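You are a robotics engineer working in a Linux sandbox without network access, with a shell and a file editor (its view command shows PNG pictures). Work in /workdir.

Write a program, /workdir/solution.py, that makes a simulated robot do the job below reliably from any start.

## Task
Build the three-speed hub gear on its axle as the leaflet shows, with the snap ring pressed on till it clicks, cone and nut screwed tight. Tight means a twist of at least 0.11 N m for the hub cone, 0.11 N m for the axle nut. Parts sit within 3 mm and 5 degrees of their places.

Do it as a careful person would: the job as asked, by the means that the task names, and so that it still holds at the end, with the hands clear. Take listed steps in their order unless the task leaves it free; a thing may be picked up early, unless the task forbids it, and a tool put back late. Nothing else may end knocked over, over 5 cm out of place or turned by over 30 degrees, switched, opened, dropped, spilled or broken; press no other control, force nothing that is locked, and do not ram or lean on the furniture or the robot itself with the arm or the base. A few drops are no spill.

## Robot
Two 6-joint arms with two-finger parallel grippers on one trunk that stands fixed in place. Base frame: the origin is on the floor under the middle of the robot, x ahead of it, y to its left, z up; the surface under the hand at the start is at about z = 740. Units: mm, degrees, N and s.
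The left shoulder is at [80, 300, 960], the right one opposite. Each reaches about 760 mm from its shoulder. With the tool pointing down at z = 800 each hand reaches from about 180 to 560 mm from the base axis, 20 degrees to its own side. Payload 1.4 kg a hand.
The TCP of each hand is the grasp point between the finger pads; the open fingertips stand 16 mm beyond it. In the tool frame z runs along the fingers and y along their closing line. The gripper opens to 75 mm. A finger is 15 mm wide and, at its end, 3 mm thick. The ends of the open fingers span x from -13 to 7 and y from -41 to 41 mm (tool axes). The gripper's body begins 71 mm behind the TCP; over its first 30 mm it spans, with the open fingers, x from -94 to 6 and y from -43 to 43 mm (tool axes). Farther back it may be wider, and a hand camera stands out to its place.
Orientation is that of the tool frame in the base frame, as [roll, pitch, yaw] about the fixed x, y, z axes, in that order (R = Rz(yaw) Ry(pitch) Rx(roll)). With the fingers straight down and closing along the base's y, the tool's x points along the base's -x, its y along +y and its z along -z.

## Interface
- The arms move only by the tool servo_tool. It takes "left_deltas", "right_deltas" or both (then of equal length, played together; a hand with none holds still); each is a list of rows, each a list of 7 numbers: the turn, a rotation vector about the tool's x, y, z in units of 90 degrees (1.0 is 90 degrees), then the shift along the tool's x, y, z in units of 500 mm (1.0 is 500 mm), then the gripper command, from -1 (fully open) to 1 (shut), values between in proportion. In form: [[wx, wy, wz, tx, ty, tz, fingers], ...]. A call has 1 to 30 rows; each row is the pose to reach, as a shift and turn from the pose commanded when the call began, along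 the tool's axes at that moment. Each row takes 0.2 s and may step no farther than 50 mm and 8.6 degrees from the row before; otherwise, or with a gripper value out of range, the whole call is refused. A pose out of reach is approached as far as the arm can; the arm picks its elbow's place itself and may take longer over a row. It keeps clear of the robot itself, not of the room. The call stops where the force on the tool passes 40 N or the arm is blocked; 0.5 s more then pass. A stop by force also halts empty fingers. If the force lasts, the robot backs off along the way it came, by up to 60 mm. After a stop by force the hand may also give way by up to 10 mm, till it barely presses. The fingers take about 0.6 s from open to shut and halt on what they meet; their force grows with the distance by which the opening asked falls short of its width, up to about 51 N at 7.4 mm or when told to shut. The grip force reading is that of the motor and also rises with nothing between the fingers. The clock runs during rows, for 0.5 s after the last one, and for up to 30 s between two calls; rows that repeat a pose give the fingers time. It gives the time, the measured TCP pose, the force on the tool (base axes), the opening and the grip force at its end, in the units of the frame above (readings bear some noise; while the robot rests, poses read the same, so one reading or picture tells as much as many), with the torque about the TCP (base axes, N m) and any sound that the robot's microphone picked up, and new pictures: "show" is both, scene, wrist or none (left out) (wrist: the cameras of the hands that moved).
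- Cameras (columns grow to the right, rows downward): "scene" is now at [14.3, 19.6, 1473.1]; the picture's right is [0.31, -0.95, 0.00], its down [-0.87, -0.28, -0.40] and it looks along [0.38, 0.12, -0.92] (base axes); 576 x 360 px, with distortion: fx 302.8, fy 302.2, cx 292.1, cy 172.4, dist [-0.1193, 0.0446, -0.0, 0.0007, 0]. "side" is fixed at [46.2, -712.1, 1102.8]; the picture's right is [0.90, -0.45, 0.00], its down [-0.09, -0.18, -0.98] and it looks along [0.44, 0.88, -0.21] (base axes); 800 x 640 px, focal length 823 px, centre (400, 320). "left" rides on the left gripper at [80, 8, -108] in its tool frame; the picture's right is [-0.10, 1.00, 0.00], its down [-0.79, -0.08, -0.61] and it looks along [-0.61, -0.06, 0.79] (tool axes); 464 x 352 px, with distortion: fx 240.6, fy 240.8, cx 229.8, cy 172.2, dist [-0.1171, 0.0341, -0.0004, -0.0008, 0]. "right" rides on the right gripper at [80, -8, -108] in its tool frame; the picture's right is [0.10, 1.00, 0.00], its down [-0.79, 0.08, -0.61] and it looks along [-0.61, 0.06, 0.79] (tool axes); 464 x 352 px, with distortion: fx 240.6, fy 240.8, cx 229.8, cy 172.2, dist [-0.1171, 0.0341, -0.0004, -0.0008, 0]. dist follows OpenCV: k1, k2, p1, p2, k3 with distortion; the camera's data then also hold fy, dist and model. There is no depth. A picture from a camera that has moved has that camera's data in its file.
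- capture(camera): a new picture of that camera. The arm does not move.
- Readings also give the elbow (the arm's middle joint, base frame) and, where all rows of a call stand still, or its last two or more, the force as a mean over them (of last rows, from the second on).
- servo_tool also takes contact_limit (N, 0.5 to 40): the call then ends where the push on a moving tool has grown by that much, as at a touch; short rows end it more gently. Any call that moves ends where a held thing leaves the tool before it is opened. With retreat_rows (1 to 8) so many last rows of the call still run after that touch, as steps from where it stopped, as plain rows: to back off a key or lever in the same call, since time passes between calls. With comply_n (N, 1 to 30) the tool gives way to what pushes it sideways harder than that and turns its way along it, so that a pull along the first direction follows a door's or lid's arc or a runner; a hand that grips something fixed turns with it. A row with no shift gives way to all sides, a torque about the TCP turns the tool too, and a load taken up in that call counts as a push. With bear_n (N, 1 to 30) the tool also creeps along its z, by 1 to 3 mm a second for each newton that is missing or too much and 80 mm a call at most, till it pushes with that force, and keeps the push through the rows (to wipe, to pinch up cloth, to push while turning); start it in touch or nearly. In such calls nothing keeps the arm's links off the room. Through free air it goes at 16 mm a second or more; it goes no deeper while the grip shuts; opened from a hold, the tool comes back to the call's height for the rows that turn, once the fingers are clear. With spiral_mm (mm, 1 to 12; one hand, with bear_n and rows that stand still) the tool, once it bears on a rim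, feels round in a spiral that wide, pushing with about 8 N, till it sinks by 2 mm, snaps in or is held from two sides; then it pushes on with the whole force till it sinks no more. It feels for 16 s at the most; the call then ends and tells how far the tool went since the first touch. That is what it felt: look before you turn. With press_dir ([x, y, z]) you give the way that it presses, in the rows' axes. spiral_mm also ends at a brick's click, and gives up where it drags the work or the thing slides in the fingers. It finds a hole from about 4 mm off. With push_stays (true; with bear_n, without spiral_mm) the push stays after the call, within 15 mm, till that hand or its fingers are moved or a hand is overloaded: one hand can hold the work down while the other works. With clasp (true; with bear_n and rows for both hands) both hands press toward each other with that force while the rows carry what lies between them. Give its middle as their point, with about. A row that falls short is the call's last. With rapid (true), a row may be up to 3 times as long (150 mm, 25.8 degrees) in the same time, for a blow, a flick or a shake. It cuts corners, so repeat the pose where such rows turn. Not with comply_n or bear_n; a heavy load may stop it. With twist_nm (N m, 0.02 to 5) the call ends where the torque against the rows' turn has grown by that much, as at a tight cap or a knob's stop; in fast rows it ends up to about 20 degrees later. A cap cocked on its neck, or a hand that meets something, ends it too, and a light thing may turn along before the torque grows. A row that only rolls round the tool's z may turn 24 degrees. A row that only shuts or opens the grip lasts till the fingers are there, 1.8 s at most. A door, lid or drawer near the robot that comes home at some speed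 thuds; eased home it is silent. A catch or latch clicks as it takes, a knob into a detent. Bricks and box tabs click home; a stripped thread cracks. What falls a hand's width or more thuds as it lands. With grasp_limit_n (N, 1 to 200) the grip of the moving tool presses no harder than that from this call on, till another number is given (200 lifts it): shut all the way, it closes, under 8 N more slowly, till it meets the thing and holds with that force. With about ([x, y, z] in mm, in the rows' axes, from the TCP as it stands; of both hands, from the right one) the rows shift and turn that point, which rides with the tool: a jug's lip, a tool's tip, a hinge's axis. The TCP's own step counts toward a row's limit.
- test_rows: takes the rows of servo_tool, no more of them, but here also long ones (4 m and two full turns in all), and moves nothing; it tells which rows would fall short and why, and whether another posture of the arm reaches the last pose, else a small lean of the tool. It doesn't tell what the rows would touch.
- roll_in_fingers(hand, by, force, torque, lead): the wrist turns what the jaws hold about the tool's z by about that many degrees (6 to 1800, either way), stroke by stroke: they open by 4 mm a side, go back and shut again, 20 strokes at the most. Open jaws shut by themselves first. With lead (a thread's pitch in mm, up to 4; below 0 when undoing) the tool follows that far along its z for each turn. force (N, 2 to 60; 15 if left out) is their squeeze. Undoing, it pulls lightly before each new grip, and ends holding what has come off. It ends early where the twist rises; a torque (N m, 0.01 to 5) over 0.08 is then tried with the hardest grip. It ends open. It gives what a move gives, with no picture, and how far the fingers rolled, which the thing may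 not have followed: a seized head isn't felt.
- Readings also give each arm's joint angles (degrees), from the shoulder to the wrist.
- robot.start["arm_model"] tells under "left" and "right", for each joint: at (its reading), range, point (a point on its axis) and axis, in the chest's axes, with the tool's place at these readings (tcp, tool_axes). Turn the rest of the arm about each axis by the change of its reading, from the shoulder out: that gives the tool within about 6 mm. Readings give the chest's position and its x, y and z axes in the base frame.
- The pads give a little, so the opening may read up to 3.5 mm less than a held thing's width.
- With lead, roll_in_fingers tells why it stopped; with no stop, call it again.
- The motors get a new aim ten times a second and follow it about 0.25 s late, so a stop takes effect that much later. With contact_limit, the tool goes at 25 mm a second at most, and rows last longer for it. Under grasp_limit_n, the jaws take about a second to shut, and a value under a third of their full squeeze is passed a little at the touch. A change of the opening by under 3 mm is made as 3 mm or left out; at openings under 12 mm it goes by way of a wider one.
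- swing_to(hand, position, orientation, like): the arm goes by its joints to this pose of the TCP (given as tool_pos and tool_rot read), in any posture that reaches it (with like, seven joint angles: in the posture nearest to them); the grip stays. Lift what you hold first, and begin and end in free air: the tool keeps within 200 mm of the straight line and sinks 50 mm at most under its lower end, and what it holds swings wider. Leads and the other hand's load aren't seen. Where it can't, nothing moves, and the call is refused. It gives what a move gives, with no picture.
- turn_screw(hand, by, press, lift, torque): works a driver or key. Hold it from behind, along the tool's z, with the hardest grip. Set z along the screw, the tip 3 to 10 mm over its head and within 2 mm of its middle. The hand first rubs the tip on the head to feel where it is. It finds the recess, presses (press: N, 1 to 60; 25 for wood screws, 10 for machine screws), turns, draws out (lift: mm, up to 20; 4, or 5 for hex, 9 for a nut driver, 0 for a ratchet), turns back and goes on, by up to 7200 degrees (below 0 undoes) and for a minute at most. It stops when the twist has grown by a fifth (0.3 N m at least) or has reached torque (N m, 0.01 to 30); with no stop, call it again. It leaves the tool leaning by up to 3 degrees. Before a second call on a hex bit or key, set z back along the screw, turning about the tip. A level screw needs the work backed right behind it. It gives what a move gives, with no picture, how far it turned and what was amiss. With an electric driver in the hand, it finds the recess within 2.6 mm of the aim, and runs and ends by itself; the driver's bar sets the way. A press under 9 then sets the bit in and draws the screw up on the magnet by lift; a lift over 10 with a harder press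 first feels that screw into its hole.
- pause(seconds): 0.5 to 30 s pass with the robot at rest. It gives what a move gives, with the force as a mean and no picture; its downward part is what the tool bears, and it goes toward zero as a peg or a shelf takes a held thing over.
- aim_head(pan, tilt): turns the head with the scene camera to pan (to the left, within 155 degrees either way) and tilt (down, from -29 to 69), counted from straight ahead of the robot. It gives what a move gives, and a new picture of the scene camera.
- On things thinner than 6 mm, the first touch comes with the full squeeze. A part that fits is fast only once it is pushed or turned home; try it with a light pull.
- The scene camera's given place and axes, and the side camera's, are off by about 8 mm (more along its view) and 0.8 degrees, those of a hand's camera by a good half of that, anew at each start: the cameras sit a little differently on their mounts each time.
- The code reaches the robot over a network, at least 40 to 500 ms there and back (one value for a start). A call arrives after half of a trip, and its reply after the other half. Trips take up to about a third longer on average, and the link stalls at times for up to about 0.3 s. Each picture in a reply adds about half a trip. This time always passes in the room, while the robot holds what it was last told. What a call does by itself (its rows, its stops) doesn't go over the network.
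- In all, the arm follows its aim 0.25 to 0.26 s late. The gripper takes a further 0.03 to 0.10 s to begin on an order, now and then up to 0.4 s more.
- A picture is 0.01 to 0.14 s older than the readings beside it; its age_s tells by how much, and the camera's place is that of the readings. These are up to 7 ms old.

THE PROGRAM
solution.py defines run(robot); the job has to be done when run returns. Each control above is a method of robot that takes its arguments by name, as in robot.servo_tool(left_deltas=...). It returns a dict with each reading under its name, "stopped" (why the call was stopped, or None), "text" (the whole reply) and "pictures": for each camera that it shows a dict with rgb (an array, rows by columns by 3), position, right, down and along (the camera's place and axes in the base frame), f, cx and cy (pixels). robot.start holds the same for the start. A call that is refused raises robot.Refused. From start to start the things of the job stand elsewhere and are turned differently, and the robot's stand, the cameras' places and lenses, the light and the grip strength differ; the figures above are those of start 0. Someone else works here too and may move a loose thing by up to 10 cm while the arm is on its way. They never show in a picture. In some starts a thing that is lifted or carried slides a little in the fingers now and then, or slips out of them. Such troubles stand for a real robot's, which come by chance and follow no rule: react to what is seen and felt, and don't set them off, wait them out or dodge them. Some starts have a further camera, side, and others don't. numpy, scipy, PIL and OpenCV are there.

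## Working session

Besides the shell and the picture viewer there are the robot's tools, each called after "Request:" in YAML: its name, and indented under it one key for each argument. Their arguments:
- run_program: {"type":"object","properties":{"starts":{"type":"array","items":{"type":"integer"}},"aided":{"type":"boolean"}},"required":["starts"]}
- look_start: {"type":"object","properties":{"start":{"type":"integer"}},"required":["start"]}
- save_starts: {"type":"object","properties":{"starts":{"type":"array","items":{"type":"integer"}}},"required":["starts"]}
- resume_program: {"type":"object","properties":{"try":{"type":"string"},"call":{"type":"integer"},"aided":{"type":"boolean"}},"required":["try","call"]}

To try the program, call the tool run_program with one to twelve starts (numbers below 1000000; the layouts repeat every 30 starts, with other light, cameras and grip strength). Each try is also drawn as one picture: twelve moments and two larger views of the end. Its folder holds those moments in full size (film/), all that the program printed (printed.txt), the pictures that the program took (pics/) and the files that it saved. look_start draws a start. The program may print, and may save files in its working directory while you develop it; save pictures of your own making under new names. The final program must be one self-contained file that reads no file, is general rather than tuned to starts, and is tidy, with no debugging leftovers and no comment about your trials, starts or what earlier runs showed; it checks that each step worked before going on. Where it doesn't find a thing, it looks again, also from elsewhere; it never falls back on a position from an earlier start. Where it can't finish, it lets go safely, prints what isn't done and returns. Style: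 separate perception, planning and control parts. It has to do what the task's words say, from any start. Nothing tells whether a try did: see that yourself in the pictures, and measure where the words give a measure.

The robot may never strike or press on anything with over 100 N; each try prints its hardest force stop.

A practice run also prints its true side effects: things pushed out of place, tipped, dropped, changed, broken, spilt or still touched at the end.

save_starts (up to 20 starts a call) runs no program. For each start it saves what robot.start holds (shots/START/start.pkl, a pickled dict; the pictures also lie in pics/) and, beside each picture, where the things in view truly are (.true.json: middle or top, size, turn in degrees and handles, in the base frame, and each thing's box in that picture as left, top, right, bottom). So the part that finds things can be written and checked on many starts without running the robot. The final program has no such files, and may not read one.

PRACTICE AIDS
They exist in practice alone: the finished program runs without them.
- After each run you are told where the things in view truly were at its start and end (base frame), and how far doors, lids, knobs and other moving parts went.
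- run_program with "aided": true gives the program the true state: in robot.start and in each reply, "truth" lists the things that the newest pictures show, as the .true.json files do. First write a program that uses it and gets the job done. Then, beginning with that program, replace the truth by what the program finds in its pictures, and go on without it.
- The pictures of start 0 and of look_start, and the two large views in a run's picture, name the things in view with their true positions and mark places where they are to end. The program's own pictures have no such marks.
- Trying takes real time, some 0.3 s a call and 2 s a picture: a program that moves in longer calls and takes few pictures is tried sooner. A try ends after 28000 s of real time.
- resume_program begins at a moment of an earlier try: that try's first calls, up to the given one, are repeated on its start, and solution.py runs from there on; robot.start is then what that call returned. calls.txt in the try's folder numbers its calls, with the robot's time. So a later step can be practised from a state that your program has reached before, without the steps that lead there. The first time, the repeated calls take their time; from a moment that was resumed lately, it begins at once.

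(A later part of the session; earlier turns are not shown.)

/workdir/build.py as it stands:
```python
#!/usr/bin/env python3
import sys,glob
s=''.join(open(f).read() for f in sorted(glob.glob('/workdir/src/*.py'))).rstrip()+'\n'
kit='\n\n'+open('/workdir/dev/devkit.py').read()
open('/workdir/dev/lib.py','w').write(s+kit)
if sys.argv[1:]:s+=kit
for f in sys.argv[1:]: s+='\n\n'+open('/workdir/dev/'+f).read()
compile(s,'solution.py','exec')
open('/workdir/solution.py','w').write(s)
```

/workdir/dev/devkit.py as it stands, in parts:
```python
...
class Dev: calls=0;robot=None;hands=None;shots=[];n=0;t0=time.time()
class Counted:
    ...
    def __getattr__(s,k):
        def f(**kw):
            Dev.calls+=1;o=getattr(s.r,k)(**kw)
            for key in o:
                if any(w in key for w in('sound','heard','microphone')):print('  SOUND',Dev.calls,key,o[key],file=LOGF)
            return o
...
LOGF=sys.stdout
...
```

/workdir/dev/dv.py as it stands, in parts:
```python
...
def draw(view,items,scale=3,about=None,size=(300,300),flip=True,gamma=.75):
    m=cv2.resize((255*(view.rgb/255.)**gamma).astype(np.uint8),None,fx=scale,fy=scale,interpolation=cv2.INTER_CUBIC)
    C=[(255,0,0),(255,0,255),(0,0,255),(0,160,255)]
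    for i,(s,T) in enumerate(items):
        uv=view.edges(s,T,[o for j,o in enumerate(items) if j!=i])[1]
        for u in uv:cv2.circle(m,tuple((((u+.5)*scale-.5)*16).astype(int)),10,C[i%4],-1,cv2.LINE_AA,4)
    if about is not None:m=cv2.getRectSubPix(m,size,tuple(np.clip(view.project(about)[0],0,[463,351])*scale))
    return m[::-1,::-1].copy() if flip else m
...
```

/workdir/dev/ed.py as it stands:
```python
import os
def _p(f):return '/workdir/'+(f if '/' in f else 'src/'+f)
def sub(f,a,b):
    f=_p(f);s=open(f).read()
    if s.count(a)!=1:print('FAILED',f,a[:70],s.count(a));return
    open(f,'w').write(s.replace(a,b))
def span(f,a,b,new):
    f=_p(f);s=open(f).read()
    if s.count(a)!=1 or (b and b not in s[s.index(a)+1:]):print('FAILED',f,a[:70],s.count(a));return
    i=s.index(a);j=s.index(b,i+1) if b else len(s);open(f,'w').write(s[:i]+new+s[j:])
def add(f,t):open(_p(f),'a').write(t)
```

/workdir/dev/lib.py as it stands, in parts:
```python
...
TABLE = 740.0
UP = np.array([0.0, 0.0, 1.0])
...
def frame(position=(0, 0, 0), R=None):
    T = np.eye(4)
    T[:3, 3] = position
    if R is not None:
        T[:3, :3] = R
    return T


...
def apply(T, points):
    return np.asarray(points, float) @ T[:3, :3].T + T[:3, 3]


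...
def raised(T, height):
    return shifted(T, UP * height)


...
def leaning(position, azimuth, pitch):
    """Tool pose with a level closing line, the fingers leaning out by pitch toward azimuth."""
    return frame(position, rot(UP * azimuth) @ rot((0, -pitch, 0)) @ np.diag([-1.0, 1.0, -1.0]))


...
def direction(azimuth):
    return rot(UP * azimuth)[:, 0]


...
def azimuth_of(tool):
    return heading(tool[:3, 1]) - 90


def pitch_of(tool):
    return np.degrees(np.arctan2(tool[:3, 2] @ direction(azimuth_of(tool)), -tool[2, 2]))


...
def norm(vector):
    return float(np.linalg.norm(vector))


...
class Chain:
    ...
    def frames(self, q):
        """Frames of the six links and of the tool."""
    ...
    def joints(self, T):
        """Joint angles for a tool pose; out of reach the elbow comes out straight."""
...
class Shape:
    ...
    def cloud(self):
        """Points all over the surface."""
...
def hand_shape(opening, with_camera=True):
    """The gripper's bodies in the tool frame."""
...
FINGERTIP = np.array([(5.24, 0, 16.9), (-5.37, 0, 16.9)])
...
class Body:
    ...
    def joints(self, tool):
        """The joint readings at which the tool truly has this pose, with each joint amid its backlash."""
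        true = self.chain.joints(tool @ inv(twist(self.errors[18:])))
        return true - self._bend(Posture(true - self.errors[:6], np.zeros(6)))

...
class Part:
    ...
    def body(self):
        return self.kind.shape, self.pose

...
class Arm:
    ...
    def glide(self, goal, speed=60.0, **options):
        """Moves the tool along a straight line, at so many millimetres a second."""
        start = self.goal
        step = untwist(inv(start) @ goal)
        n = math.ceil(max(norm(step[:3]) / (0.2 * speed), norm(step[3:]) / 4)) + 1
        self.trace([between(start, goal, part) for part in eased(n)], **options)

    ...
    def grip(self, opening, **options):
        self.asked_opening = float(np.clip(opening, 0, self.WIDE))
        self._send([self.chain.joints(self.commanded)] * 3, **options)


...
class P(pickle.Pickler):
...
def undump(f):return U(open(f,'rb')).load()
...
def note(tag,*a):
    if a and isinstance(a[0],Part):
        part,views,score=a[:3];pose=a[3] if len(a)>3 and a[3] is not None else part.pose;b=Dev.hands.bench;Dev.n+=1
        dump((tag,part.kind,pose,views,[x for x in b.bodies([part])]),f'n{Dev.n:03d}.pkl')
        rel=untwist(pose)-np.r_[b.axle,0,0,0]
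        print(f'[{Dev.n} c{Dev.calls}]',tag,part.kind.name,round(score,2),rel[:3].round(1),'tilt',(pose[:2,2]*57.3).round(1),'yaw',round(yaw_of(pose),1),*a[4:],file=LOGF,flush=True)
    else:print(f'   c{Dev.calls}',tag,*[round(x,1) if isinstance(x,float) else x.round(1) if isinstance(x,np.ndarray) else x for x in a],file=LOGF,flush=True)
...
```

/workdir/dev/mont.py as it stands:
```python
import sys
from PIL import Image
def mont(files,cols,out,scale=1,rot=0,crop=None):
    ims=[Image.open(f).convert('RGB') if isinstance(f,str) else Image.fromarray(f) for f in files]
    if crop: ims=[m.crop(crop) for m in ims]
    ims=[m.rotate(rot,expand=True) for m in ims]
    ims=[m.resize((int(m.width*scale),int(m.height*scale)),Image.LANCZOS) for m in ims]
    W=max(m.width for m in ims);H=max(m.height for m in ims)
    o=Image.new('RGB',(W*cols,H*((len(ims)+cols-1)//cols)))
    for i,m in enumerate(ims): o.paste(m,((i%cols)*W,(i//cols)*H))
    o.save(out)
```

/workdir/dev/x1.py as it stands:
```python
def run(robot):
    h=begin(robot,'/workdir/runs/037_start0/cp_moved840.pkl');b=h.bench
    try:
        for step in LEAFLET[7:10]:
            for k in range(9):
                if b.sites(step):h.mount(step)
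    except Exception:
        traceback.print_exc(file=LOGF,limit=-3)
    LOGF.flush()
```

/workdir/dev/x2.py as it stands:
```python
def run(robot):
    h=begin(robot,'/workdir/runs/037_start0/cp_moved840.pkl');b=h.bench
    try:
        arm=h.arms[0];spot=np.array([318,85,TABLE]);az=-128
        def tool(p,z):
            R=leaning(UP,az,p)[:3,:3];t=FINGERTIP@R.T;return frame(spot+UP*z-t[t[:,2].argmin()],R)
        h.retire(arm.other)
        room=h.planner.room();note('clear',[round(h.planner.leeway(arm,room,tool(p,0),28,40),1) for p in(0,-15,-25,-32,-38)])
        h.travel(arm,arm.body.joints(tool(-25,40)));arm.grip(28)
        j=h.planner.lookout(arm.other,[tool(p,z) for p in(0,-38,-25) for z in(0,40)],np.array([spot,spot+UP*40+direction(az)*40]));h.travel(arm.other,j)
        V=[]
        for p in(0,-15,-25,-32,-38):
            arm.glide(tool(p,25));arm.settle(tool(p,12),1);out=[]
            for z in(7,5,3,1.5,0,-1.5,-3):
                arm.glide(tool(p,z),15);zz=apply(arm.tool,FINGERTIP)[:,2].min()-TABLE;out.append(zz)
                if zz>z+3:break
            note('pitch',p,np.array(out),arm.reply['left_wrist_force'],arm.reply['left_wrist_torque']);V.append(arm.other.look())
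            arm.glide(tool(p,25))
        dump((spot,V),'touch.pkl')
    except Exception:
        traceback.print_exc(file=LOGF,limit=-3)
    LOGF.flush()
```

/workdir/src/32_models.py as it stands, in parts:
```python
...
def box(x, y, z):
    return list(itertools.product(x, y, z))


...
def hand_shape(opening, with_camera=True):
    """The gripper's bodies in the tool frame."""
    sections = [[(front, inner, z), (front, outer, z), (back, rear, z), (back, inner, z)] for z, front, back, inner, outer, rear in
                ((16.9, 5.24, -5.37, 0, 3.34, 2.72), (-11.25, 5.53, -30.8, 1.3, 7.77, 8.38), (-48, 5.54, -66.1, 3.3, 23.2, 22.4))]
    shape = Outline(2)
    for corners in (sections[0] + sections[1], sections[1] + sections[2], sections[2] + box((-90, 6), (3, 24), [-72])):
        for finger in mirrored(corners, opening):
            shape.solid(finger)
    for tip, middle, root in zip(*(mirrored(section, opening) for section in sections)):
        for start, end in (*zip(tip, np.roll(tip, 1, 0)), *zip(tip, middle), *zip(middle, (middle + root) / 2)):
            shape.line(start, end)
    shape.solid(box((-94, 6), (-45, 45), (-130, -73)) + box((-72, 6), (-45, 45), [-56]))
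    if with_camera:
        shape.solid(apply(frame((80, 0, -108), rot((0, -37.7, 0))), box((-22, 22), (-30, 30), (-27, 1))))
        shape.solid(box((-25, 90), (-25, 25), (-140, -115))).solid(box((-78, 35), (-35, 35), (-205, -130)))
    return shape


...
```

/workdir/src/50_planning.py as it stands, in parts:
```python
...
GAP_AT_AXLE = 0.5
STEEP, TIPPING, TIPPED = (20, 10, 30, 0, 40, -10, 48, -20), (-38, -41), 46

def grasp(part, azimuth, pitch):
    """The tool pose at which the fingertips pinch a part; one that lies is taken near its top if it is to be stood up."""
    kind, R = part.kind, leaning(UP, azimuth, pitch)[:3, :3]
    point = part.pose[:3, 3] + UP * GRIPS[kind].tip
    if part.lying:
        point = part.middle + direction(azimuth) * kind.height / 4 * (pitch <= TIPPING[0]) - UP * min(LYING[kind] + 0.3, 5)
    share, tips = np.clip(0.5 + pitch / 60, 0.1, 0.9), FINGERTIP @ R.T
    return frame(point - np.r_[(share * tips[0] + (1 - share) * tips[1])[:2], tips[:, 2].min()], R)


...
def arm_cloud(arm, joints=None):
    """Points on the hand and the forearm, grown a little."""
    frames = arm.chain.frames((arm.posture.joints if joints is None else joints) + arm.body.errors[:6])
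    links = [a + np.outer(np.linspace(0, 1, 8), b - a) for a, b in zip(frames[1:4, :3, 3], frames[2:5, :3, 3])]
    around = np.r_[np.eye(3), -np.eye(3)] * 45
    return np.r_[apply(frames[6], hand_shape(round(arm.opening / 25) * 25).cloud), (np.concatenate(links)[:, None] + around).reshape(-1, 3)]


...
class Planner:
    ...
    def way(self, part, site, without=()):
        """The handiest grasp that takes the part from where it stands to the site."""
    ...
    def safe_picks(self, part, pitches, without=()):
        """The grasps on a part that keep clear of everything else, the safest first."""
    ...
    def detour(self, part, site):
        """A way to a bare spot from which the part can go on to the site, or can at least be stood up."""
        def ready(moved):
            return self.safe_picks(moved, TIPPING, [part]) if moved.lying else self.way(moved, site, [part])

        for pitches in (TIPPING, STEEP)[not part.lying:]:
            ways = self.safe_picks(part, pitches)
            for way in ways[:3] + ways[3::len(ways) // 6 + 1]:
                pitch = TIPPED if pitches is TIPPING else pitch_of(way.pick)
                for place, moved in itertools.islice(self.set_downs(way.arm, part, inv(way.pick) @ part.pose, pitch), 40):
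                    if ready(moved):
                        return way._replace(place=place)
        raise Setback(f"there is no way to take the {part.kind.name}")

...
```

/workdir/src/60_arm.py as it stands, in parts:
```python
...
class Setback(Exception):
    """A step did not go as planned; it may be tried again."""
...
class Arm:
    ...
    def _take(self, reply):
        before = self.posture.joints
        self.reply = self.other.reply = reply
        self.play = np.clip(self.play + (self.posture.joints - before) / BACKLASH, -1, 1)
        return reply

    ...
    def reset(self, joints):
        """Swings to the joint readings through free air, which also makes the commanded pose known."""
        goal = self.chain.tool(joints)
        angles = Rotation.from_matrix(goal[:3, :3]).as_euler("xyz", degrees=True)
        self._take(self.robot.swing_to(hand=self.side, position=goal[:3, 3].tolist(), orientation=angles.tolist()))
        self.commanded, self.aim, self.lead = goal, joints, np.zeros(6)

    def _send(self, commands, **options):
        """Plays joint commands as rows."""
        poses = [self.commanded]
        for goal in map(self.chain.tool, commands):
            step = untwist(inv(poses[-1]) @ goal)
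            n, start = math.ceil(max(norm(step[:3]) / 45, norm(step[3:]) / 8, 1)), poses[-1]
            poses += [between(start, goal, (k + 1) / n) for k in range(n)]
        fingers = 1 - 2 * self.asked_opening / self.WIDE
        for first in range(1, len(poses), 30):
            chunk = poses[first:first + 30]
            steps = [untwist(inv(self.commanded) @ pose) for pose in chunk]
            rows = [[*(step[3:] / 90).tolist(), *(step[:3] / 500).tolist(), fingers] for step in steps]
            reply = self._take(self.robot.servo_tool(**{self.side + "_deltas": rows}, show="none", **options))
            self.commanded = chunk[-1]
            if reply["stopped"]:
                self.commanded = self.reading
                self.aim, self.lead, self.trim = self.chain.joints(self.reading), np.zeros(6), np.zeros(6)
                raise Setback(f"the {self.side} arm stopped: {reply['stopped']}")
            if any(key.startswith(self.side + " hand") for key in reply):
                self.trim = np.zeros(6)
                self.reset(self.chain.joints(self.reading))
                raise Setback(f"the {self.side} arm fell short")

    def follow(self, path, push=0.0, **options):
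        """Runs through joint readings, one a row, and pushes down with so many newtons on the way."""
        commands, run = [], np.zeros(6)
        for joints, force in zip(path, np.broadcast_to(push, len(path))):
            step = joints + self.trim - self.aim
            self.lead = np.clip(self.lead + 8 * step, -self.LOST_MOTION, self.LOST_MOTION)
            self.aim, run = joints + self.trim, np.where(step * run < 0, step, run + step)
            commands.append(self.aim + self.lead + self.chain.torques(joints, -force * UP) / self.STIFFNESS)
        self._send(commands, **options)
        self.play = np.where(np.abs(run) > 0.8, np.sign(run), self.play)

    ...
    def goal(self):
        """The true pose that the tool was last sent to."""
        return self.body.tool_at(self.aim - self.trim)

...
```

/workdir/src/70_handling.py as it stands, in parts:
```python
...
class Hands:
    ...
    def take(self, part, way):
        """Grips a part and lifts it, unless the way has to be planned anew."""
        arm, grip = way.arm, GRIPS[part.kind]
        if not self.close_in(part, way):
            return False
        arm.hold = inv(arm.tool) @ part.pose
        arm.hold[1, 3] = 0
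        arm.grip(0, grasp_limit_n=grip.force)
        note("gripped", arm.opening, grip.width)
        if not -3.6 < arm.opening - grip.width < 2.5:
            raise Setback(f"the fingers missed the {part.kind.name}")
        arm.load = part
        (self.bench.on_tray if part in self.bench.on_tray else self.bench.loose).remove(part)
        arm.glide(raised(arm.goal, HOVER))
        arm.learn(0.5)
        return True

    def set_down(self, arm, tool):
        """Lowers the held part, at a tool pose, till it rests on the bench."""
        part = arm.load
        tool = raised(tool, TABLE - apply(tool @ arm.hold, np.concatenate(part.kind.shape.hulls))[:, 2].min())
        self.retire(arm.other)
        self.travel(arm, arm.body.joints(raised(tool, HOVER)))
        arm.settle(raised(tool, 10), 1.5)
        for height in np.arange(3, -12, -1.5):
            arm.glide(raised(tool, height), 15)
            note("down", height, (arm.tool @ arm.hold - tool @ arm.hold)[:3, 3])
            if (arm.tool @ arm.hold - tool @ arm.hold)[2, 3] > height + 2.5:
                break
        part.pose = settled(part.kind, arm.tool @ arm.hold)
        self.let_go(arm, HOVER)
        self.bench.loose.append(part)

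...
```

```bash
cd /workdir/dev && cat > /tmp/e.py <<'E'
from ed import *
sub('60_arm.py','''        self._take(self.robot.swing_to(hand=self.side, position=goal[:3, 3].tolist(), orientation=angles.tolist()))
        self.commanded''','''        try:
            self._take(self.robot.swing_to(hand=self.side, position=goal[:3, 3].tolist(), orientation=angles.tolist()))
        except self.robot.Refused:
            return
        self.commanded''')
span('60_arm.py','            if reply["stopped"]:','    def follow','''            if reply["stopped"] or any(key.startswith(self.side + " hand") for key in reply):
                self.commanded = self.reading
                self.aim, self.lead, self.trim = self.chain.joints(self.reading), np.zeros(6), np.zeros(6)
                raise Setback(f"the {self.side} arm stopped: {reply['stopped'] or 'out of reach'}")

''')
sub('dev/devkit.py',"""            Dev.calls+=1;o=getattr(s.r,k)(**kw)
""","""            try:o=getattr(s.r,k)(**kw)
            except s.Refused as e:print('  REFUSED',k,e,file=LOGF);raise
            Dev.calls+=1
            for key in o:
                if ' hand' in key or key=='stopped' and o[key]:print('  SHORT',Dev.calls,key,o[key],file=LOGF)
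""")
sub('dev/x2.py','for p in(0,-15,-25,-32,-38):\n','for p in(-38,-32,-25,-15,0):\n')
E
PYTHONPATH=. python /tmp/e.py; cd .. && ./build.py x2.py
```

```text
(no output)
```

Request:
resume_program:
  try: "037_start0"
  call: 840

```text
start 0: the program ran to its end; ended at 1383 s after 56 calls; force stops 0; side effects: none; picture: runs/040_start0/film.png
truly, at the start (base frame, mm): planet cage middle [369.0, 134.0, 749.0], turned -79.0 degrees; pinion pin middle [384.0, -37.0, 764.0], turned -88.0 degrees; planet pinion middle [455.0, 141.0, 745.0], turned 22.0 degrees; pinion pin middle [385.0, -77.0, 764.0], turned -88.0 degrees; planet pinion middle [498.0, 298.0, 745.0], turned 144.0 degrees; pinion pin middle [387.0, -117.0, 764.0], turned -88.0 degrees; planet pinion middle [307.0, 232.0, 745.0], turned 96.0 degrees; cage plate middle [441.0, -50.0, 762.0], turned -48.0 degrees; sliding clutch middle [444.0, 341.0, 749.0], turned 67.0 degrees; gear ring middle [308.0, 426.0, 760.0], turned -89.0 degrees; clutch spring middle [626.0, -198.0, 749.0], turned -124.0 degrees; pawl middle [251.0, -50.0, 747.0], turned -121.0 degrees; pawl middle [488.0, 14.0, 742.0], turned 155.0 degrees; ball ring middle [590.0, 136.0, 750.0], turned -142.0 degrees; sprocket driver middle [613.0, 18.0, 754.0], turned 65.0 degrees; sprocket middle [464.0, -134.0, 762.0], turned -78.0 degrees
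truly, at the end (base frame, mm): planet cage middle [458.0, 80.0, 791.0], turned 170.0 degrees; sliding clutch middle [458.0, 80.0, 824.0], turned 41.0 degrees; gear ring middle [459.0, 80.0, 808.0], turned -132.0 degrees; clutch spring middle [459.0, 80.0, 843.0], turned -71.0 degrees; pawl middle [446.0, 92.0, 829.0], turned -131.0 degrees; pawl middle [344.0, 60.0, 742.0], turned 143.0 degrees; ball ring middle [590.0, 136.0, 750.0], turned -142.0 degrees; sprocket driver middle [613.0, 18.0, 754.0], turned 65.0 degrees; sprocket middle [464.0, -134.0, 762.0], turned -78.0 degrees; hub ball race middle [435.0, -215.0, 762.0], turned -88.0 degrees; snap ring middle [498.0, -216.0, 762.0], turned -88.0 degrees; hub cone middle [511.0, 229.0, 747.0], turned -62.0 degrees; axle nut middle [367.0, 323.0, 744.0], turned 162.0 degrees; hub parts board middle [449.0, -130.0, 752.0], turned -88.0 degrees; dust cap middle [363.0, -355.0, 757.0], turned -90.0 degrees; hub leaflet middle [795.0, 85.0, 873.0], turned -92.0 degrees
truly, parts that move: brown carton right bottom flap turns from 90 (shut) to 0 (open) degrees: -0 at the start, -0 to -0 on the way, -0 at the end
```

```bash
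cd /workdir && cat runs/040_start0/log.txt; cd dev; rm -f ../pics/a.png; python - <<'E'
from dv import *
spot,V=undump('../runs/040_start0/touch.pkl')
mont([draw(v,[],3,spot+UP*25+direction(-128)*30,(600,420),gamma=.6) for v in V],3,'../pics/a.png')
E
```

```text
   c842 clear [np.float64(12.6), np.float64(12.6), np.float64(11.9), np.float64(9.3), np.float64(5.7)]
   c855 pitch -38 [5.9 4.6 3.5 3.8 4.2] [-2.4, 2.1, 12.9] [-1.07, 0.58, -0.16]
   c868 pitch -32 [6.2 5.2 3.9 2.4 2.2 2. ] [-3.2, -1.3, 9.3] [-0.02, 0.11, 0.08]
   c879 pitch -25 [7.6 6.3 3.5 2.3 2.  1.6] [-3.5, -1.2, 9.6] [-0.05, 0.04, 0.05]
   c892 pitch -15 [6.7 4.8 3.1 2.6 2.1 1.7] [-3.6, -1.2, 11.7] [-0.03, 0.2, 0.11]
  SHORT 896 left hand out of reach, approached as far as the arm can row 5 (row 5: the arm would meet the other arm; short by 1.0 mm and 4.0 degrees)
Traceback (most recent call last):
  File "solution.py", line 2240, in _follow
    _f(s,path,*a,**k)
    ~~^^^^^^^^^^^^^^^
  File "solution.py", line 1829, in follow
    self._send(commands, **options)
    ~~~~~~~~~~^^^^^^^^^^^^^^^^^^^^^
  File "solution.py", line 1819, in _send
    raise Setback(f"the {self.side} arm stopped: {reply['stopped'] or 'out of reach'}")
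<run_path>.Setback: the left arm stopped: out of reachTraceback (most recent call last):
  File "<stdin>", line 2, in <module>
  File "/workdir/dev/lib.py", line 2227, in undump
    def undump(f):return U(open(f,'rb')).load()
                           ~~~~^^^^^^^^
FileNotFoundError: [Errno 2] No such file or directory: '../runs/040_start0/touch.pkl'
```

```bash
cd /workdir/dev && tail -3 ../runs/040_start0/moves.txt | cut -c1-80; python - <<'E'
from dv import *
c,h=undump('../runs/037_start0/cp_moved840.pkl');L,R=h.arms
spot=np.array([318,85,TABLE]);az=-128
def tool(p,z):
    R=leaning(UP,az,p)[:3,:3];t=FINGERTIP@R.T;return frame(spot+UP*z-t[t[:,2].argmin()],R)
qr=np.array([34.099,33.391,87.36,32.463,-28.918,-46.963])
def segs(a,q):
    F=a.chain.frames(q);P=F[:,:3,3];return [np.linspace(P[i],P[i+1],20) for i in range(1,6) if norm(P[i]-P[i+1])>1],F
for p in(-15,-4,0):
    ql=L.body.joints(tool(p,25));(A,FA),(B,FB)=segs(L,ql),segs(R,qr)
    print(p,np.array([[cKDTree(a).query(b)[0].min() for b in B] for a in A]).round(),sep='\n')
    HA,HB=apply(FA[6],hand_shape(28).cloud),apply(FB[6],hand_shape(75).cloud);d,i=cKDTree(HA).query(HB);k=d.argmin();print('hands',d.min(),hand_shape(28).cloud[i[k]],hand_shape(75).cloud[k])
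print(L.chain.links,L.chain.tip)
E
```

```text
891 1 0 2 -52.956 38.667 99.711 47.284 -13.979 75.021 0.069 -0.028 -0.133 0.099 
892 1 0 2 -52.956 38.912 99.737 47.015 -13.979 75.021 0.069 -0.028 -0.133 0.099 
895 1 0 4 -52.956 34.745 98.993 51.903 -13.979 75.021 0.069 -0.028 -0.133 0.099 
-15
[[373. 338. 352. 385.]
 [294. 156. 152. 158.]
 [294. 156. 152. 154.]
 [333. 198. 174. 132.]]
hands 20.223936281420997 [   6.   45. -130.] [-66.1  59.9 -48. ]
-4
[[394. 359. 370. 402.]
 [317. 164. 161. 165.]
 [318. 164. 161. 151.]
 [354. 196. 171. 132.]]
hands 20.96971745853978 [ -23.63   45.   -130.  ] [-66.1  59.9 -48. ]
0
[[397. 362. 373. 405.]
 [318. 165. 162. 167.]
 [318. 165. 162. 152.]
 [354. 195. 171. 132.]]
hands 21.048938402396903 [ -23.63   45.   -130.  ] [-66.1  59.9 -48. ]
[[ 60.1  299.8  960.  ]
 [ 20.     0.     0.  ]
 [  0.     0.   264.04]
 [  0.     0.   252.26]
 [  0.     0.    74.  ]
 [  0.     0.     0.  ]] [ 43.99   1.02 166.28]
```

```bash
cd /workdir/dev && cat > /tmp/e.py <<'E'
from ed import *
sub('32_models.py','sections[2] + box((-90, 6), (3, 24), [-72])','box((-92, 6), (3, 24), (-70, -48))')
sub('32_models.py','box((-94, 6), (-45, 45), (-130, -73)) + box((-72, 6), (-45, 45), [-56])','box((-94, 6), (-45, 45), (-130, -56))')
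sub('50_planning.py','(-38, -41), 46','-34, 47')
sub('50_planning.py','(pitch <= TIPPING[0])','(pitch == TIPPING)')
sub('50_planning.py','pitch <= TIPPING[0]','pitch == TIPPING')
sub('50_planning.py','self.safe_picks(moved, TIPPING, [part])','self.safe_picks(moved, [TIPPING], [part])')
sub('50_planning.py','for pitches in (TIPPING, STEEP)[not part.lying:]:','for pitches in ([TIPPING], STEEP)[not part.lying:]:')
sub('50_planning.py','TIPPED if pitches is TIPPING else pitch_of(way.pick)','pitch_of(way.pick) if pitches is STEEP else TIPPED')
sub('50_planning.py','''    return np.r_[apply(frames[6], hand_shape(round(arm.opening / 25) * 25).cloud), ''','''    hand = hand_shape(round(arm.opening / 25) * 25).cloud
    outward = (hand - hand.mean(0)) / np.linalg.norm(hand - hand.mean(0), axis=1)[:, None]
    return np.r_[apply(frames[6], hand + 10 * outward), ''')
E
PYTHONPATH=. python /tmp/e.py; cd .. && ./build.py x1.py
```

```text
(no output)
```

Request:
resume_program:
  try: "037_start0"
  call: 840

```text
start 0: the program ran to its end; ended at 1355 s after 31 calls; force stops 0; side effects: none; picture: runs/041_start0/film.png
truly, at the start (base frame, mm): planet cage middle [369.0, 134.0, 749.0], turned -79.0 degrees; pinion pin middle [384.0, -37.0, 764.0], turned -88.0 degrees; planet pinion middle [455.0, 141.0, 745.0], turned 22.0 degrees; pinion pin middle [385.0, -77.0, 764.0], turned -88.0 degrees; planet pinion middle [498.0, 298.0, 745.0], turned 144.0 degrees; pinion pin middle [387.0, -117.0, 764.0], turned -88.0 degrees; planet pinion middle [307.0, 232.0, 745.0], turned 96.0 degrees; cage plate middle [441.0, -50.0, 762.0], turned -48.0 degrees; sliding clutch middle [444.0, 341.0, 749.0], turned 67.0 degrees; gear ring middle [308.0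, 426.0, 760.0], turned -89.0 degrees; clutch spring middle [626.0, -198.0, 749.0], turned -124.0 degrees; pawl middle [251.0, -50.0, 747.0], turned -121.0 degrees; pawl middle [488.0, 14.0, 742.0], turned 155.0 degrees; ball ring middle [590.0, 136.0, 750.0], turned -142.0 degrees; sprocket driver middle [613.0, 18.0, 754.0], turned 65.0 degrees; sprocket middle [464.0, -134.0, 762.0], turned -78.0 degrees
truly, at the end (base frame, mm): planet cage middle [458.0, 80.0, 791.0], turned 170.0 degrees; sliding clutch middle [458.0, 80.0, 824.0], turned 41.0 degrees; gear ring middle [459.0, 80.0, 808.0], turned -132.0 degrees; clutch spring middle [459.0, 80.0, 843.0], turned -71.0 degrees; pawl middle [446.0, 92.0, 829.0], turned -131.0 degrees; pawl middle [470.0, 148.0, 742.0], turned 33.0 degrees; ball ring middle [590.0, 136.0, 750.0], turned -142.0 degrees; sprocket driver middle [613.0, 18.0, 754.0], turned 65.0 degrees; sprocket middle [464.0, -134.0, 762.0], turned -78.0 degrees; hub ball race middle [435.0, -215.0, 762.0], turned -88.0 degrees; snap ring middle [498.0, -216.0, 762.0], turned -88.0 degrees; axle nut middle [367.0, 323.0, 744.0], turned 162.0 degrees; pedal frame middle [368.0, -450.0, 782.0], turned -84.0 degrees; dust cap middle [363.0, -355.0, 757.0], turned -90.0 degrees; rubber tread middle [473.0, -396.0, 774.0], turned -96.0 degrees; rubber tread middle [473.0, -474.0, 774.0], turned 98.0 degrees
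truly, parts that move: brown carton right bottom flap turns from 90 (shut) to 0 (open) degrees: -0 at the start, -0 to -0 on the way, -0 at the end
```

```bash
cd /workdir && cat runs/041_start0/log.txt
```

```text
   c840 detour pawl left -34.0 -85.7 [411.9 195.6 758.8] 0.0 28
[103 c851] locate pawl 0.8 [-109.3  -16.1    3.1] tilt [-34.9 -45.4] yaw -37.5 [0.8 0.7]
   c851 closing in [-0.1 -3.  42.9]
[104 c855] locate pawl 0.77 [-109.1  -15.6    3.7] tilt [-35.2 -45.2] yaw -37.9 [0.77 0.66]
   c855 closing in [-0.3 -0.5 15.1]
[105 c858] locate pawl 0.77 [-108.9  -16.     3.9] tilt [-35.1 -45.3] yaw -37.6 [0.77 0.65]
   c858 closing in [-0.3  0.3  1.2]
   c859 gripped 10.8 12
   c866 down 3.0 [ 0.2 -0.2  3.2]
   c867 down 1.5 [ 0.5 -0.4  1.2]
   c868 down 0.0 [ 1.3 -0.3  0.8]
   c869 down -1.5 [ 2.2 -0.1 -0.4]
   c870 down -3.0 [ 3.3  0.2 -0.6]
  SHORT 871 stopped stopped in row 2 (left hand): the held thing left the tool; the commanded pose is now the measured one
  SHORT 871 stopped in row 2 (left hand) the held thing left the tool; the commanded pose is now the measured one
Traceback (most recent call last):
  File "solution.py", line 2242, in _follow
    _f(s,path,*a,**k)
    ~~^^^^^^^^^^^^^^^
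  File "solution.py", line 1831, in follow
    self._send(commands, **options)
    ~~~~~~~~~~^^^^^^^^^^^^^^^^^^^^^
  File "solution.py", line 1821, in _send
    raise Setback(f"the {self.side} arm stopped: {reply['stopped'] or 'out of reach'}")
<run_path>.Setback: the left arm stopped: stopped in row 2 (left hand): the held thing left the tool; the commanded pose is now the measured one
```

```bash
cd /workdir/dev && cat > /tmp/e.py <<'E'
from ed import *
span('70_handling.py','        for height in np.arange(3, -12, -1.5):','        part.pose = settled','''        yielding = UP + 0.7 * math.sin(math.radians(2 * pitch_of(tool))) * direction(azimuth_of(tool))
        for height in np.arange(3, -10, -1.0):
            arm.glide(raised(tool, height), 15)
            note("down", height, (arm.tool @ arm.hold - tool @ arm.hold)[:3, 3])
            if (arm.tool @ arm.hold - raised(tool, height) @ arm.hold)[:3, 3] @ yielding > 1.8:
                break
''')
E
PYTHONPATH=. python /tmp/e.py; cd .. && ./build.py x1.py
```

```text
(no output)
```

Request:
resume_program:
  try: "037_start0"
  call: 840

```text
start 0: the program ran to its end; ended at 1340 s after 22 calls; force stops 0; side effects: none; picture: runs/042_start0/film.png
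truly, at the start (base frame, mm): planet cage middle [369.0, 134.0, 749.0], turned -79.0 degrees; pinion pin middle [384.0, -37.0, 764.0], turned -88.0 degrees; planet pinion middle [455.0, 141.0, 745.0], turned 22.0 degrees; pinion pin middle [385.0, -77.0, 764.0], turned -88.0 degrees; planet pinion middle [498.0, 298.0, 745.0], turned 144.0 degrees; pinion pin middle [387.0, -117.0, 764.0], turned -88.0 degrees; planet pinion middle [307.0, 232.0, 745.0], turned 96.0 degrees; cage plate middle [441.0, -50.0, 762.0], turned -48.0 degrees; sliding clutch middle [444.0, 341.0, 749.0], turned 67.0 degrees; gear ring middle [308.0, 426.0, 760.0], turned -89.0 degrees; clutch spring middle [626.0, -198.0, 749.0], turned -124.0 degrees; pawl middle [251.0, -50.0, 747.0], turned -121.0 degrees; pawl middle [488.0, 14.0, 742.0], turned 155.0 degrees; ball ring middle [590.0, 136.0, 750.0], turned -142.0 degrees; sprocket driver middle [613.0, 18.0, 754.0], turned 65.0 degrees; sprocket middle [464.0, -134.0, 762.0], turned -78.0 degrees
truly, at the end (base frame, mm): planet cage middle [458.0, 80.0, 791.0], turned 170.0 degrees; sliding clutch middle [458.0, 80.0, 824.0], turned 41.0 degrees; gear ring middle [459.0, 80.0, 808.0], turned -132.0 degrees; clutch spring middle [459.0, 80.0, 843.0], turned -71.0 degrees; pawl middle [446.0, 92.0, 829.0], turned -131.0 degrees; pawl middle [432.0, 146.0, 742.0], turned -80.0 degrees; ball ring middle [590.0, 136.0, 750.0], turned -142.0 degrees; sprocket driver middle [613.0, 18.0, 754.0], turned 65.0 degrees; sprocket middle [464.0, -134.0, 762.0], turned -78.0 degrees; hub ball race middle [435.0, -215.0, 762.0], turned -88.0 degrees; snap ring middle [498.0, -216.0, 762.0], turned -88.0 degrees; axle nut middle [367.0,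 323.0, 744.0], turned 162.0 degrees; pedal frame middle [368.0, -450.0, 782.0], turned -84.0 degrees; dust cap middle [363.0, -355.0, 757.0], turned -90.0 degrees; rubber tread middle [473.0, -396.0, 774.0], turned -96.0 degrees; rubber tread middle [473.0, -474.0, 774.0], turned 98.0 degrees
truly, parts that move: brown carton right bottom flap turns from 90 (shut) to 0 (open) degrees: -0 at the start, -0 to -0 on the way, -0 at the end
```

```bash
cd /workdir && cat runs/042_start0/log.txt
```

```text
   c840 detour pawl left -34.0 -85.7 [411.9 195.6 758.8] 0.0 28
[103 c851] locate pawl 0.75 [-108.7  -16.2    3.1] tilt [-35.4 -45.1] yaw -38.1 [0.75 0.66]
   c851 closing in [-0.7 -5.6 42.2]
[104 c855] locate pawl 0.75 [-109.   -15.6    3.6] tilt [-35.6 -44.9] yaw -38.3 [0.75 0.65]
   c855 closing in [-0.4  0.2 15.1]
[105 c858] locate pawl 0.75 [-109.2  -15.6    3.9] tilt [-35.3 -45.1] yaw -38.0 [0.75 0.64]
   c858 closing in [-0.7 -0.2  1.4]
   c859 gripped 10.6 12
  SHORT 862 stopped stopped in row 11 (left hand): the held thing left the tool; the commanded pose is now the measured one
  SHORT 862 stopped in row 11 (left hand) the held thing left the tool; the commanded pose is now the measured one
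Traceback (most recent call last):
  File "solution.py", line 2243, in _follow
    _f(s,path,*a,**k)
    ~~^^^^^^^^^^^^^^^
  File "solution.py", line 1831, in follow
    self._send(commands, **options)
    ~~~~~~~~~~^^^^^^^^^^^^^^^^^^^^^
  File "solution.py", line 1821, in _send
    raise Setback(f"the {self.side} arm stopped: {reply['stopped'] or 'out of reach'}")
<run_path>.Setback: the left arm stopped: stopped in row 11 (left hand): the held thing left the tool; the commanded pose is now the measured one
```

```bash
cd /workdir/dev && cat > /tmp/e.py <<'E'
from ed import *
sub('50_planning.py','kind.height / 4 * (pitch == TIPPING)','kind.height / 10 * (pitch == TIPPING)')
sub('70_handling.py','arm.grip(0, grasp_limit_n=grip.force)','arm.grip(0, grasp_limit_n=14 if part.lying else grip.force)')
E
PYTHONPATH=. python /tmp/e.py; cd .. && ./build.py x1.py
```

```text
(no output)
```

Request:
resume_program:
  try: "037_start0"
  call: 840

```text
start 0: the program ran to its end; ended at 1650 s after 222 calls; force stops 0; side effects: none; picture: runs/043_start0/film.png
truly, at the start (base frame, mm): planet cage middle [369.0, 134.0, 749.0], turned -79.0 degrees; pinion pin middle [384.0, -37.0, 764.0], turned -88.0 degrees; planet pinion middle [455.0, 141.0, 745.0], turned 22.0 degrees; pinion pin middle [385.0, -77.0, 764.0], turned -88.0 degrees; planet pinion middle [498.0, 298.0, 745.0], turned 144.0 degrees; pinion pin middle [387.0, -117.0, 764.0], turned -88.0 degrees; planet pinion middle [307.0, 232.0, 745.0], turned 96.0 degrees; cage plate middle [441.0, -50.0, 762.0], turned -48.0 degrees; sliding clutch middle [444.0, 341.0, 749.0], turned 67.0 degrees; gear ring middle [308.0, 426.0, 760.0], turned -89.0 degrees; clutch spring middle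 [626.0, -198.0, 749.0], turned -124.0 degrees; pawl middle [251.0, -50.0, 747.0], turned -121.0 degrees; pawl middle [488.0, 14.0, 742.0], turned 155.0 degrees; ball ring middle [590.0, 136.0, 750.0], turned -142.0 degrees; sprocket driver middle [613.0, 18.0, 754.0], turned 65.0 degrees; sprocket middle [464.0, -134.0, 762.0], turned -78.0 degrees
truly, at the end (base frame, mm): planet cage middle [458.0, 79.0, 791.0], turned 159.0 degrees; sliding clutch middle [458.0, 79.0, 824.0], turned 35.0 degrees; gear ring middle [459.0, 79.0, 808.0], turned 90.0 degrees; clutch spring middle [458.0, 80.0, 843.0], turned -79.0 degrees; pawl middle [476.0, 79.0, 829.0], turned 90.0 degrees; pawl middle [441.0, 79.0, 829.0], turned -90.0 degrees; ball ring middle [459.0, 79.0, 832.0], turned -157.0 degrees; sprocket driver middle [458.0, 80.0, 846.0], turned 80.0 degrees; sprocket middle [464.0, -134.0, 762.0], turned -78.0 degrees; hub ball race middle [435.0, -215.0, 762.0], turned -88.0 degrees; snap ring middle [498.0, -216.0, 762.0], turned -88.0 degrees; hub cone middle [511.0, 229.0, 747.0], turned -62.0 degrees; axle nut middle [367.0, 323.0, 744.0], turned 162.0 degrees; hub parts board middle [449.0, -130.0, 752.0], turned -88.0 degrees; dust cap middle [363.0, -355.0, 757.0], turned -90.0 degrees; hub leaflet middle [795.0, 85.0, 873.0], turned -92.0 degrees
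truly, parts that move: brown carton right bottom flap turns from 90 (shut) to 0 (open) degrees: -0 at the start, -0 to -0 on the way, -0 at the end
```

```bash
cd /workdir && cat runs/043_start0/log.txt
```

```text
   c840 detour pawl left -34.0 -86.0 [411.6 195.7 756.7] 0.0 28
[103 c851] locate pawl 0.75 [-108.6  -15.8    2.6] tilt [-35.1 -45.3] yaw -37.8 [0.75 0.67]
   c851 closing in [ 0.3 -2.8 43.8]
[104 c855] locate pawl 0.7 [-109.2  -15.4    2.8] tilt [-35.1 -45.3] yaw -37.7 [0.7  0.61]
   c855 closing in [-0.7  0.  15.2]
[105 c858] locate pawl 0.71 [-108.6  -15.2    3.6] tilt [-35.  -45.4] yaw -37.6 [0.71 0.61]
   c858 closing in [-0.6 -0.7  1.6]
   c859 gripped 11.0 12
   c866 down 3.0 [-0.  -0.2  3.2]
   c867 down 2.0 [ 0.5 -0.1  2.2]
   c868 down 1.0 [ 1.  -0.3  1. ]
   c869 down 0.0 [ 1.5 -0.4 -0.2]
   c870 down -1.0 [ 2.5 -0.9 -0.2]
checkpoint moved873 call 873 t 18
   c873 way pawl left 44.0 -0.2 -2.1
   c873 turn left -152.8 -74.7 15.3 2
   c878 gripped 55.4 56
   c879 turned [-0.3  0.6  0.6 -0.3 -0.2  0.1] -30.8
   c884 gripped 55.7 56
   c885 turned [-0.4  0.4  0.2 -0.2 -0.2 -0.1] -107.2
[106 c896] locate pawl 0.73 [-27.2 115.9  -1.4] tilt [-0.1 -0.1] yaw 77.4 [0.73]
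   c896 closing in [-1.2  0.1 46. ]
[107 c900] locate pawl 0.74 [-26.5 116.2  -0.9] tilt [-0.2 -0.2] yaw 76.9 [0.74]
   c900 closing in [-1.  -0.7 16.2]
[108 c903] locate pawl 0.73 [-26.8 116.3  -0.5] tilt [-0.3 -0.2] yaw 77.4 [0.73]
   c903 closing in [-0.6 -0.2 -1.1]
   c904 gripped 10.8 12
[109 c915] gauge pawl 0.67 [-18.5   3.9 159.2] tilt [-0.1  0.1] yaw 72.5 | [0.7  0.69 0.67] 0.95 [10.8 -0.1 20.9] [  -0.3   -0.1   47.1 -104.2]
   c915 hold [10.8 -0.1 20.9] [10.2  0.  23.2]
checkpoint over13 call 915 t 78
[110 c921] gauge pawl 0.54 [-18.8   6.1  91.1] tilt [-0.1  0. ] yaw 75.6 | [0.66 0.69 0.54] 0.77 [10.8 -0.  20.7] [  -0.3   -0.1   47.3 -104.2]
   c922 lined [-0.8 -0.  -1.1]
   c923 ENTER pawl 87.4 [-0.3 -0.5 -3. ] [0.7, -0.6, 1.6]
[111 c926] gauge pawl 0.49 [-17.7   3.6  83.2] tilt [-0.1 -0.3] yaw 76.2 | [0.65 0.61 0.49] 0.88 [11.  -0.1 21.4] [ -0.4  -0.4  47.3 -70.9]
[112 c930] gauge pawl 0.39 [-17.9  -6.3  91.6] tilt [ 1.  -0.4] yaw 108.9 | [0.59 0.66 0.39] 0.81 [11.  -0.  21.1] [  0.4  -1.5  47.9 -89.2]
   c931 lined [-0.5 -0.5 -0.6]
   c932 ENTER pawl 87.4 [ 1.4 -1.   0.2] [-4.7, 1.4, 8.9]
[113 c936] gauge pawl 0.48 [-20.1  -1.6  91.5] tilt [-0.1 -0.2] yaw 90.4 | [0.65 0.66 0.48] 0.85 [10.9  0.  20.4] [  0.3  -1.5  47.6 -91.1]
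   c937 lined [ 1.2  0.5 -0.6]
   c938 lined [-0.3  0.2 -0.7]
   c939 ENTER pawl 87.4 [-0.7  0.1 -3.1] [0.0, 0.2, 0.5]
[114 c942] gauge pawl 0.45 [-18.2  -1.9  85.2] tilt [0.3 0.2] yaw 88.7 | [0.66 0.61 0.45] 0.85 [10.7  0.1 19.8] [  0.1  -1.7  48.  -90. ]
   c943 SEAT pawl [ 0.5 -0.2  1.2] [-2.8, 0.7, 5.7]
[115 c949] gauge pawl 0.5 [-16.9  -0.9  81.5] tilt [0.8 0.4] yaw 89.4 | [0.66 0.58 0.5 ] 0.85  [  0.4  -1.3  47.9 -90.8]
checkpoint built13 call 950 t 119
   c950 way ball ring left 28.0 6.0 1.8
[116 c961] locate ball ring 0.7 [131.9  57.1  -2.1] tilt [-0.2  0. ] yaw 0.0 [0.7]
   c961 closing in [ 0.3 -1.2 43.5]
[117 c966] locate ball ring 0.7 [132.8  54.2  -2. ] tilt [ 0.3 -0.1] yaw 0.2 [0.7]
   c966 closing in [-0.8  2.6 15. ]
[118 c969] locate ball ring 0.7 [132.8  54.5  -2.1] tilt [ 0.4 -0.1] yaw 0.3 [0.7]
   c969 closing in [-0.2 -0.  -0. ]
   c970 gripped 57.5 58
[119 c981] gauge ball ring 0.71 [  0.2  -3.3 159.5] tilt [-0.2  0.3] yaw -16.2 | [0.66 0.59 0.71] 0.8 [ 8.1 -0.1 23.7] [  0.4  -1.6  48.1 -90.7]
   c981 hold [ 8.1 -0.1 23.7] [ 8.3  0.  24.4]
checkpoint over14 call 981 t 136
[120 c985] gauge ball ring 0.68 [-0.9  0.5 98.2] tilt [-0.2  0.1] yaw -16.6 | [0.65 0.61 0.68] 0.72 [ 8.1 -0.  23.4] [  0.5  -1.2  48.1 -91.9]
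   c986 lined [-1.4 -0.3 -0.9]
   c987 lined [-1.5 -0.7 -2.3]
   c988 lined [-0.4  0.6  0.1]
   c989 ENTER ball ring 95.4 [-1.8  0.7 -4. ] [0.6, 0.5, -1.2]
[121 c992] gauge ball ring 0.62 [ 0.7  0.6 91. ] tilt [-0.1 -0.4] yaw -16.2 | [0.65 0.61 0.62] 0.69 [ 8.1  0.  23.6] [  0.4  -1.   48.1 -91.9]
   c994 SEAT ball ring [0.  0.6 0.3] [-0.1, -0.3, 3.9]
[122 c1000] gauge ball ring 0.77 [ 1.7 -0.9 82.4] tilt [-0.6  0.4] yaw -16.2 | [0.65 0.77] 0.93 
checkpoint built14 call 1001 t 156
   c1001 way sprocket driver left 38.0 -20.4 -2.4
[123 c1012] locate sprocket driver 0.59 [154.6 -61.9  -2.3] tilt [0.  0.4] yaw 39.3 [0.59]
   c1012 closing in [ 4.1 -2.7 45.6]
[124 c1018] locate sprocket driver 0.55 [153.7 -64.2  -2.9] tilt [-0.   0.8] yaw 33.2 [0.55]
   c1018 closing in [-2.4  3.3 16.1]
[125 c1021] locate sprocket driver 0.52 [153.6 -64.8  -3. ] tilt [-0.1  1. ] yaw 31.6 [0.52]
   c1021 closing in [-0.3  2.4  2.2]
[126 c1024] locate sprocket driver 0.5 [153.9 -64.9  -3.2] tilt [-0.2  1. ] yaw 32.3 [0.5]
   c1024 closing in [0.5 1.9 1.4]
   c1025 gripped 33.8 35.2
[127 c1036] gauge sprocket driver 0.48 [ -2.3   1.2 157.5] tilt [ 2.4 -0. ] yaw 53.2 | [0.63 0.77 0.48] 0.9 [16.5 -0.3 30.7] [  1.7  -0.9  82.6 -16.2]
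   c1036 hold [16.5 -0.3 30.7] [14.6  0.  31.1]
checkpoint over15 call 1036 t 177
   c1037 lined [-3.2  0.7 -2.3]
   c1038 lined [-3.  -0.1 -2. ]
   c1039 lined [-1.1 -0.  -0.8]
   c1040 lined [-1.4 -0.6 -2.3]
   c1041 lined [-0.8 -0.2 -0.4]
   c1042 ENTER sprocket driver 146.7 [-1.3  0.6 -2.7] [-0.4, -1.4, 0.4]
[128 c1045] gauge sprocket driver 0.51 [  0.9   0.2 143.3] tilt [ 0.7 -1.6] yaw 46.4 | [0.67 0.77 0.51] 0.93 [15.9 -0.1 30.6] [  1.6  -0.8  82.5 -16.2]
[129 c1049] gauge sprocket driver 0.53 [  1.   -0.2 107.7] tilt [-1.7  0.7] yaw 48.3 | [0.7  0.81 0.53] 0.77 [15.2 -0.1 30.5] [  1.7  -0.8  82.6 -16.2]
   c1050 lined [-0.8  0.2  0.1]
   c1051 ENTER sprocket driver 101.4 [-0.6  0.1 -2. ] [0.4, 0.7, 1.0]
[130 c1054] gauge sprocket driver 0.54 [ 0.7  0.3 98.3] tilt [ 1.2 -1.4] yaw 49.3 | [0.69 0.79 0.54] 0.85 [16.3 -0.  30.4] [  1.5  -0.7  82.4 -16.2]
   c1055 SEAT sprocket driver [0.2 0.9 0.5] [0.8, -0.3, 2.7]
[131 c1061] gauge sprocket driver 0.58 [ 1.  -0.4 91.4] tilt [-0.3  0.3] yaw 48.6 | [0.72 0.58] 0.9 
checkpoint built15 call 1062 t 206
```

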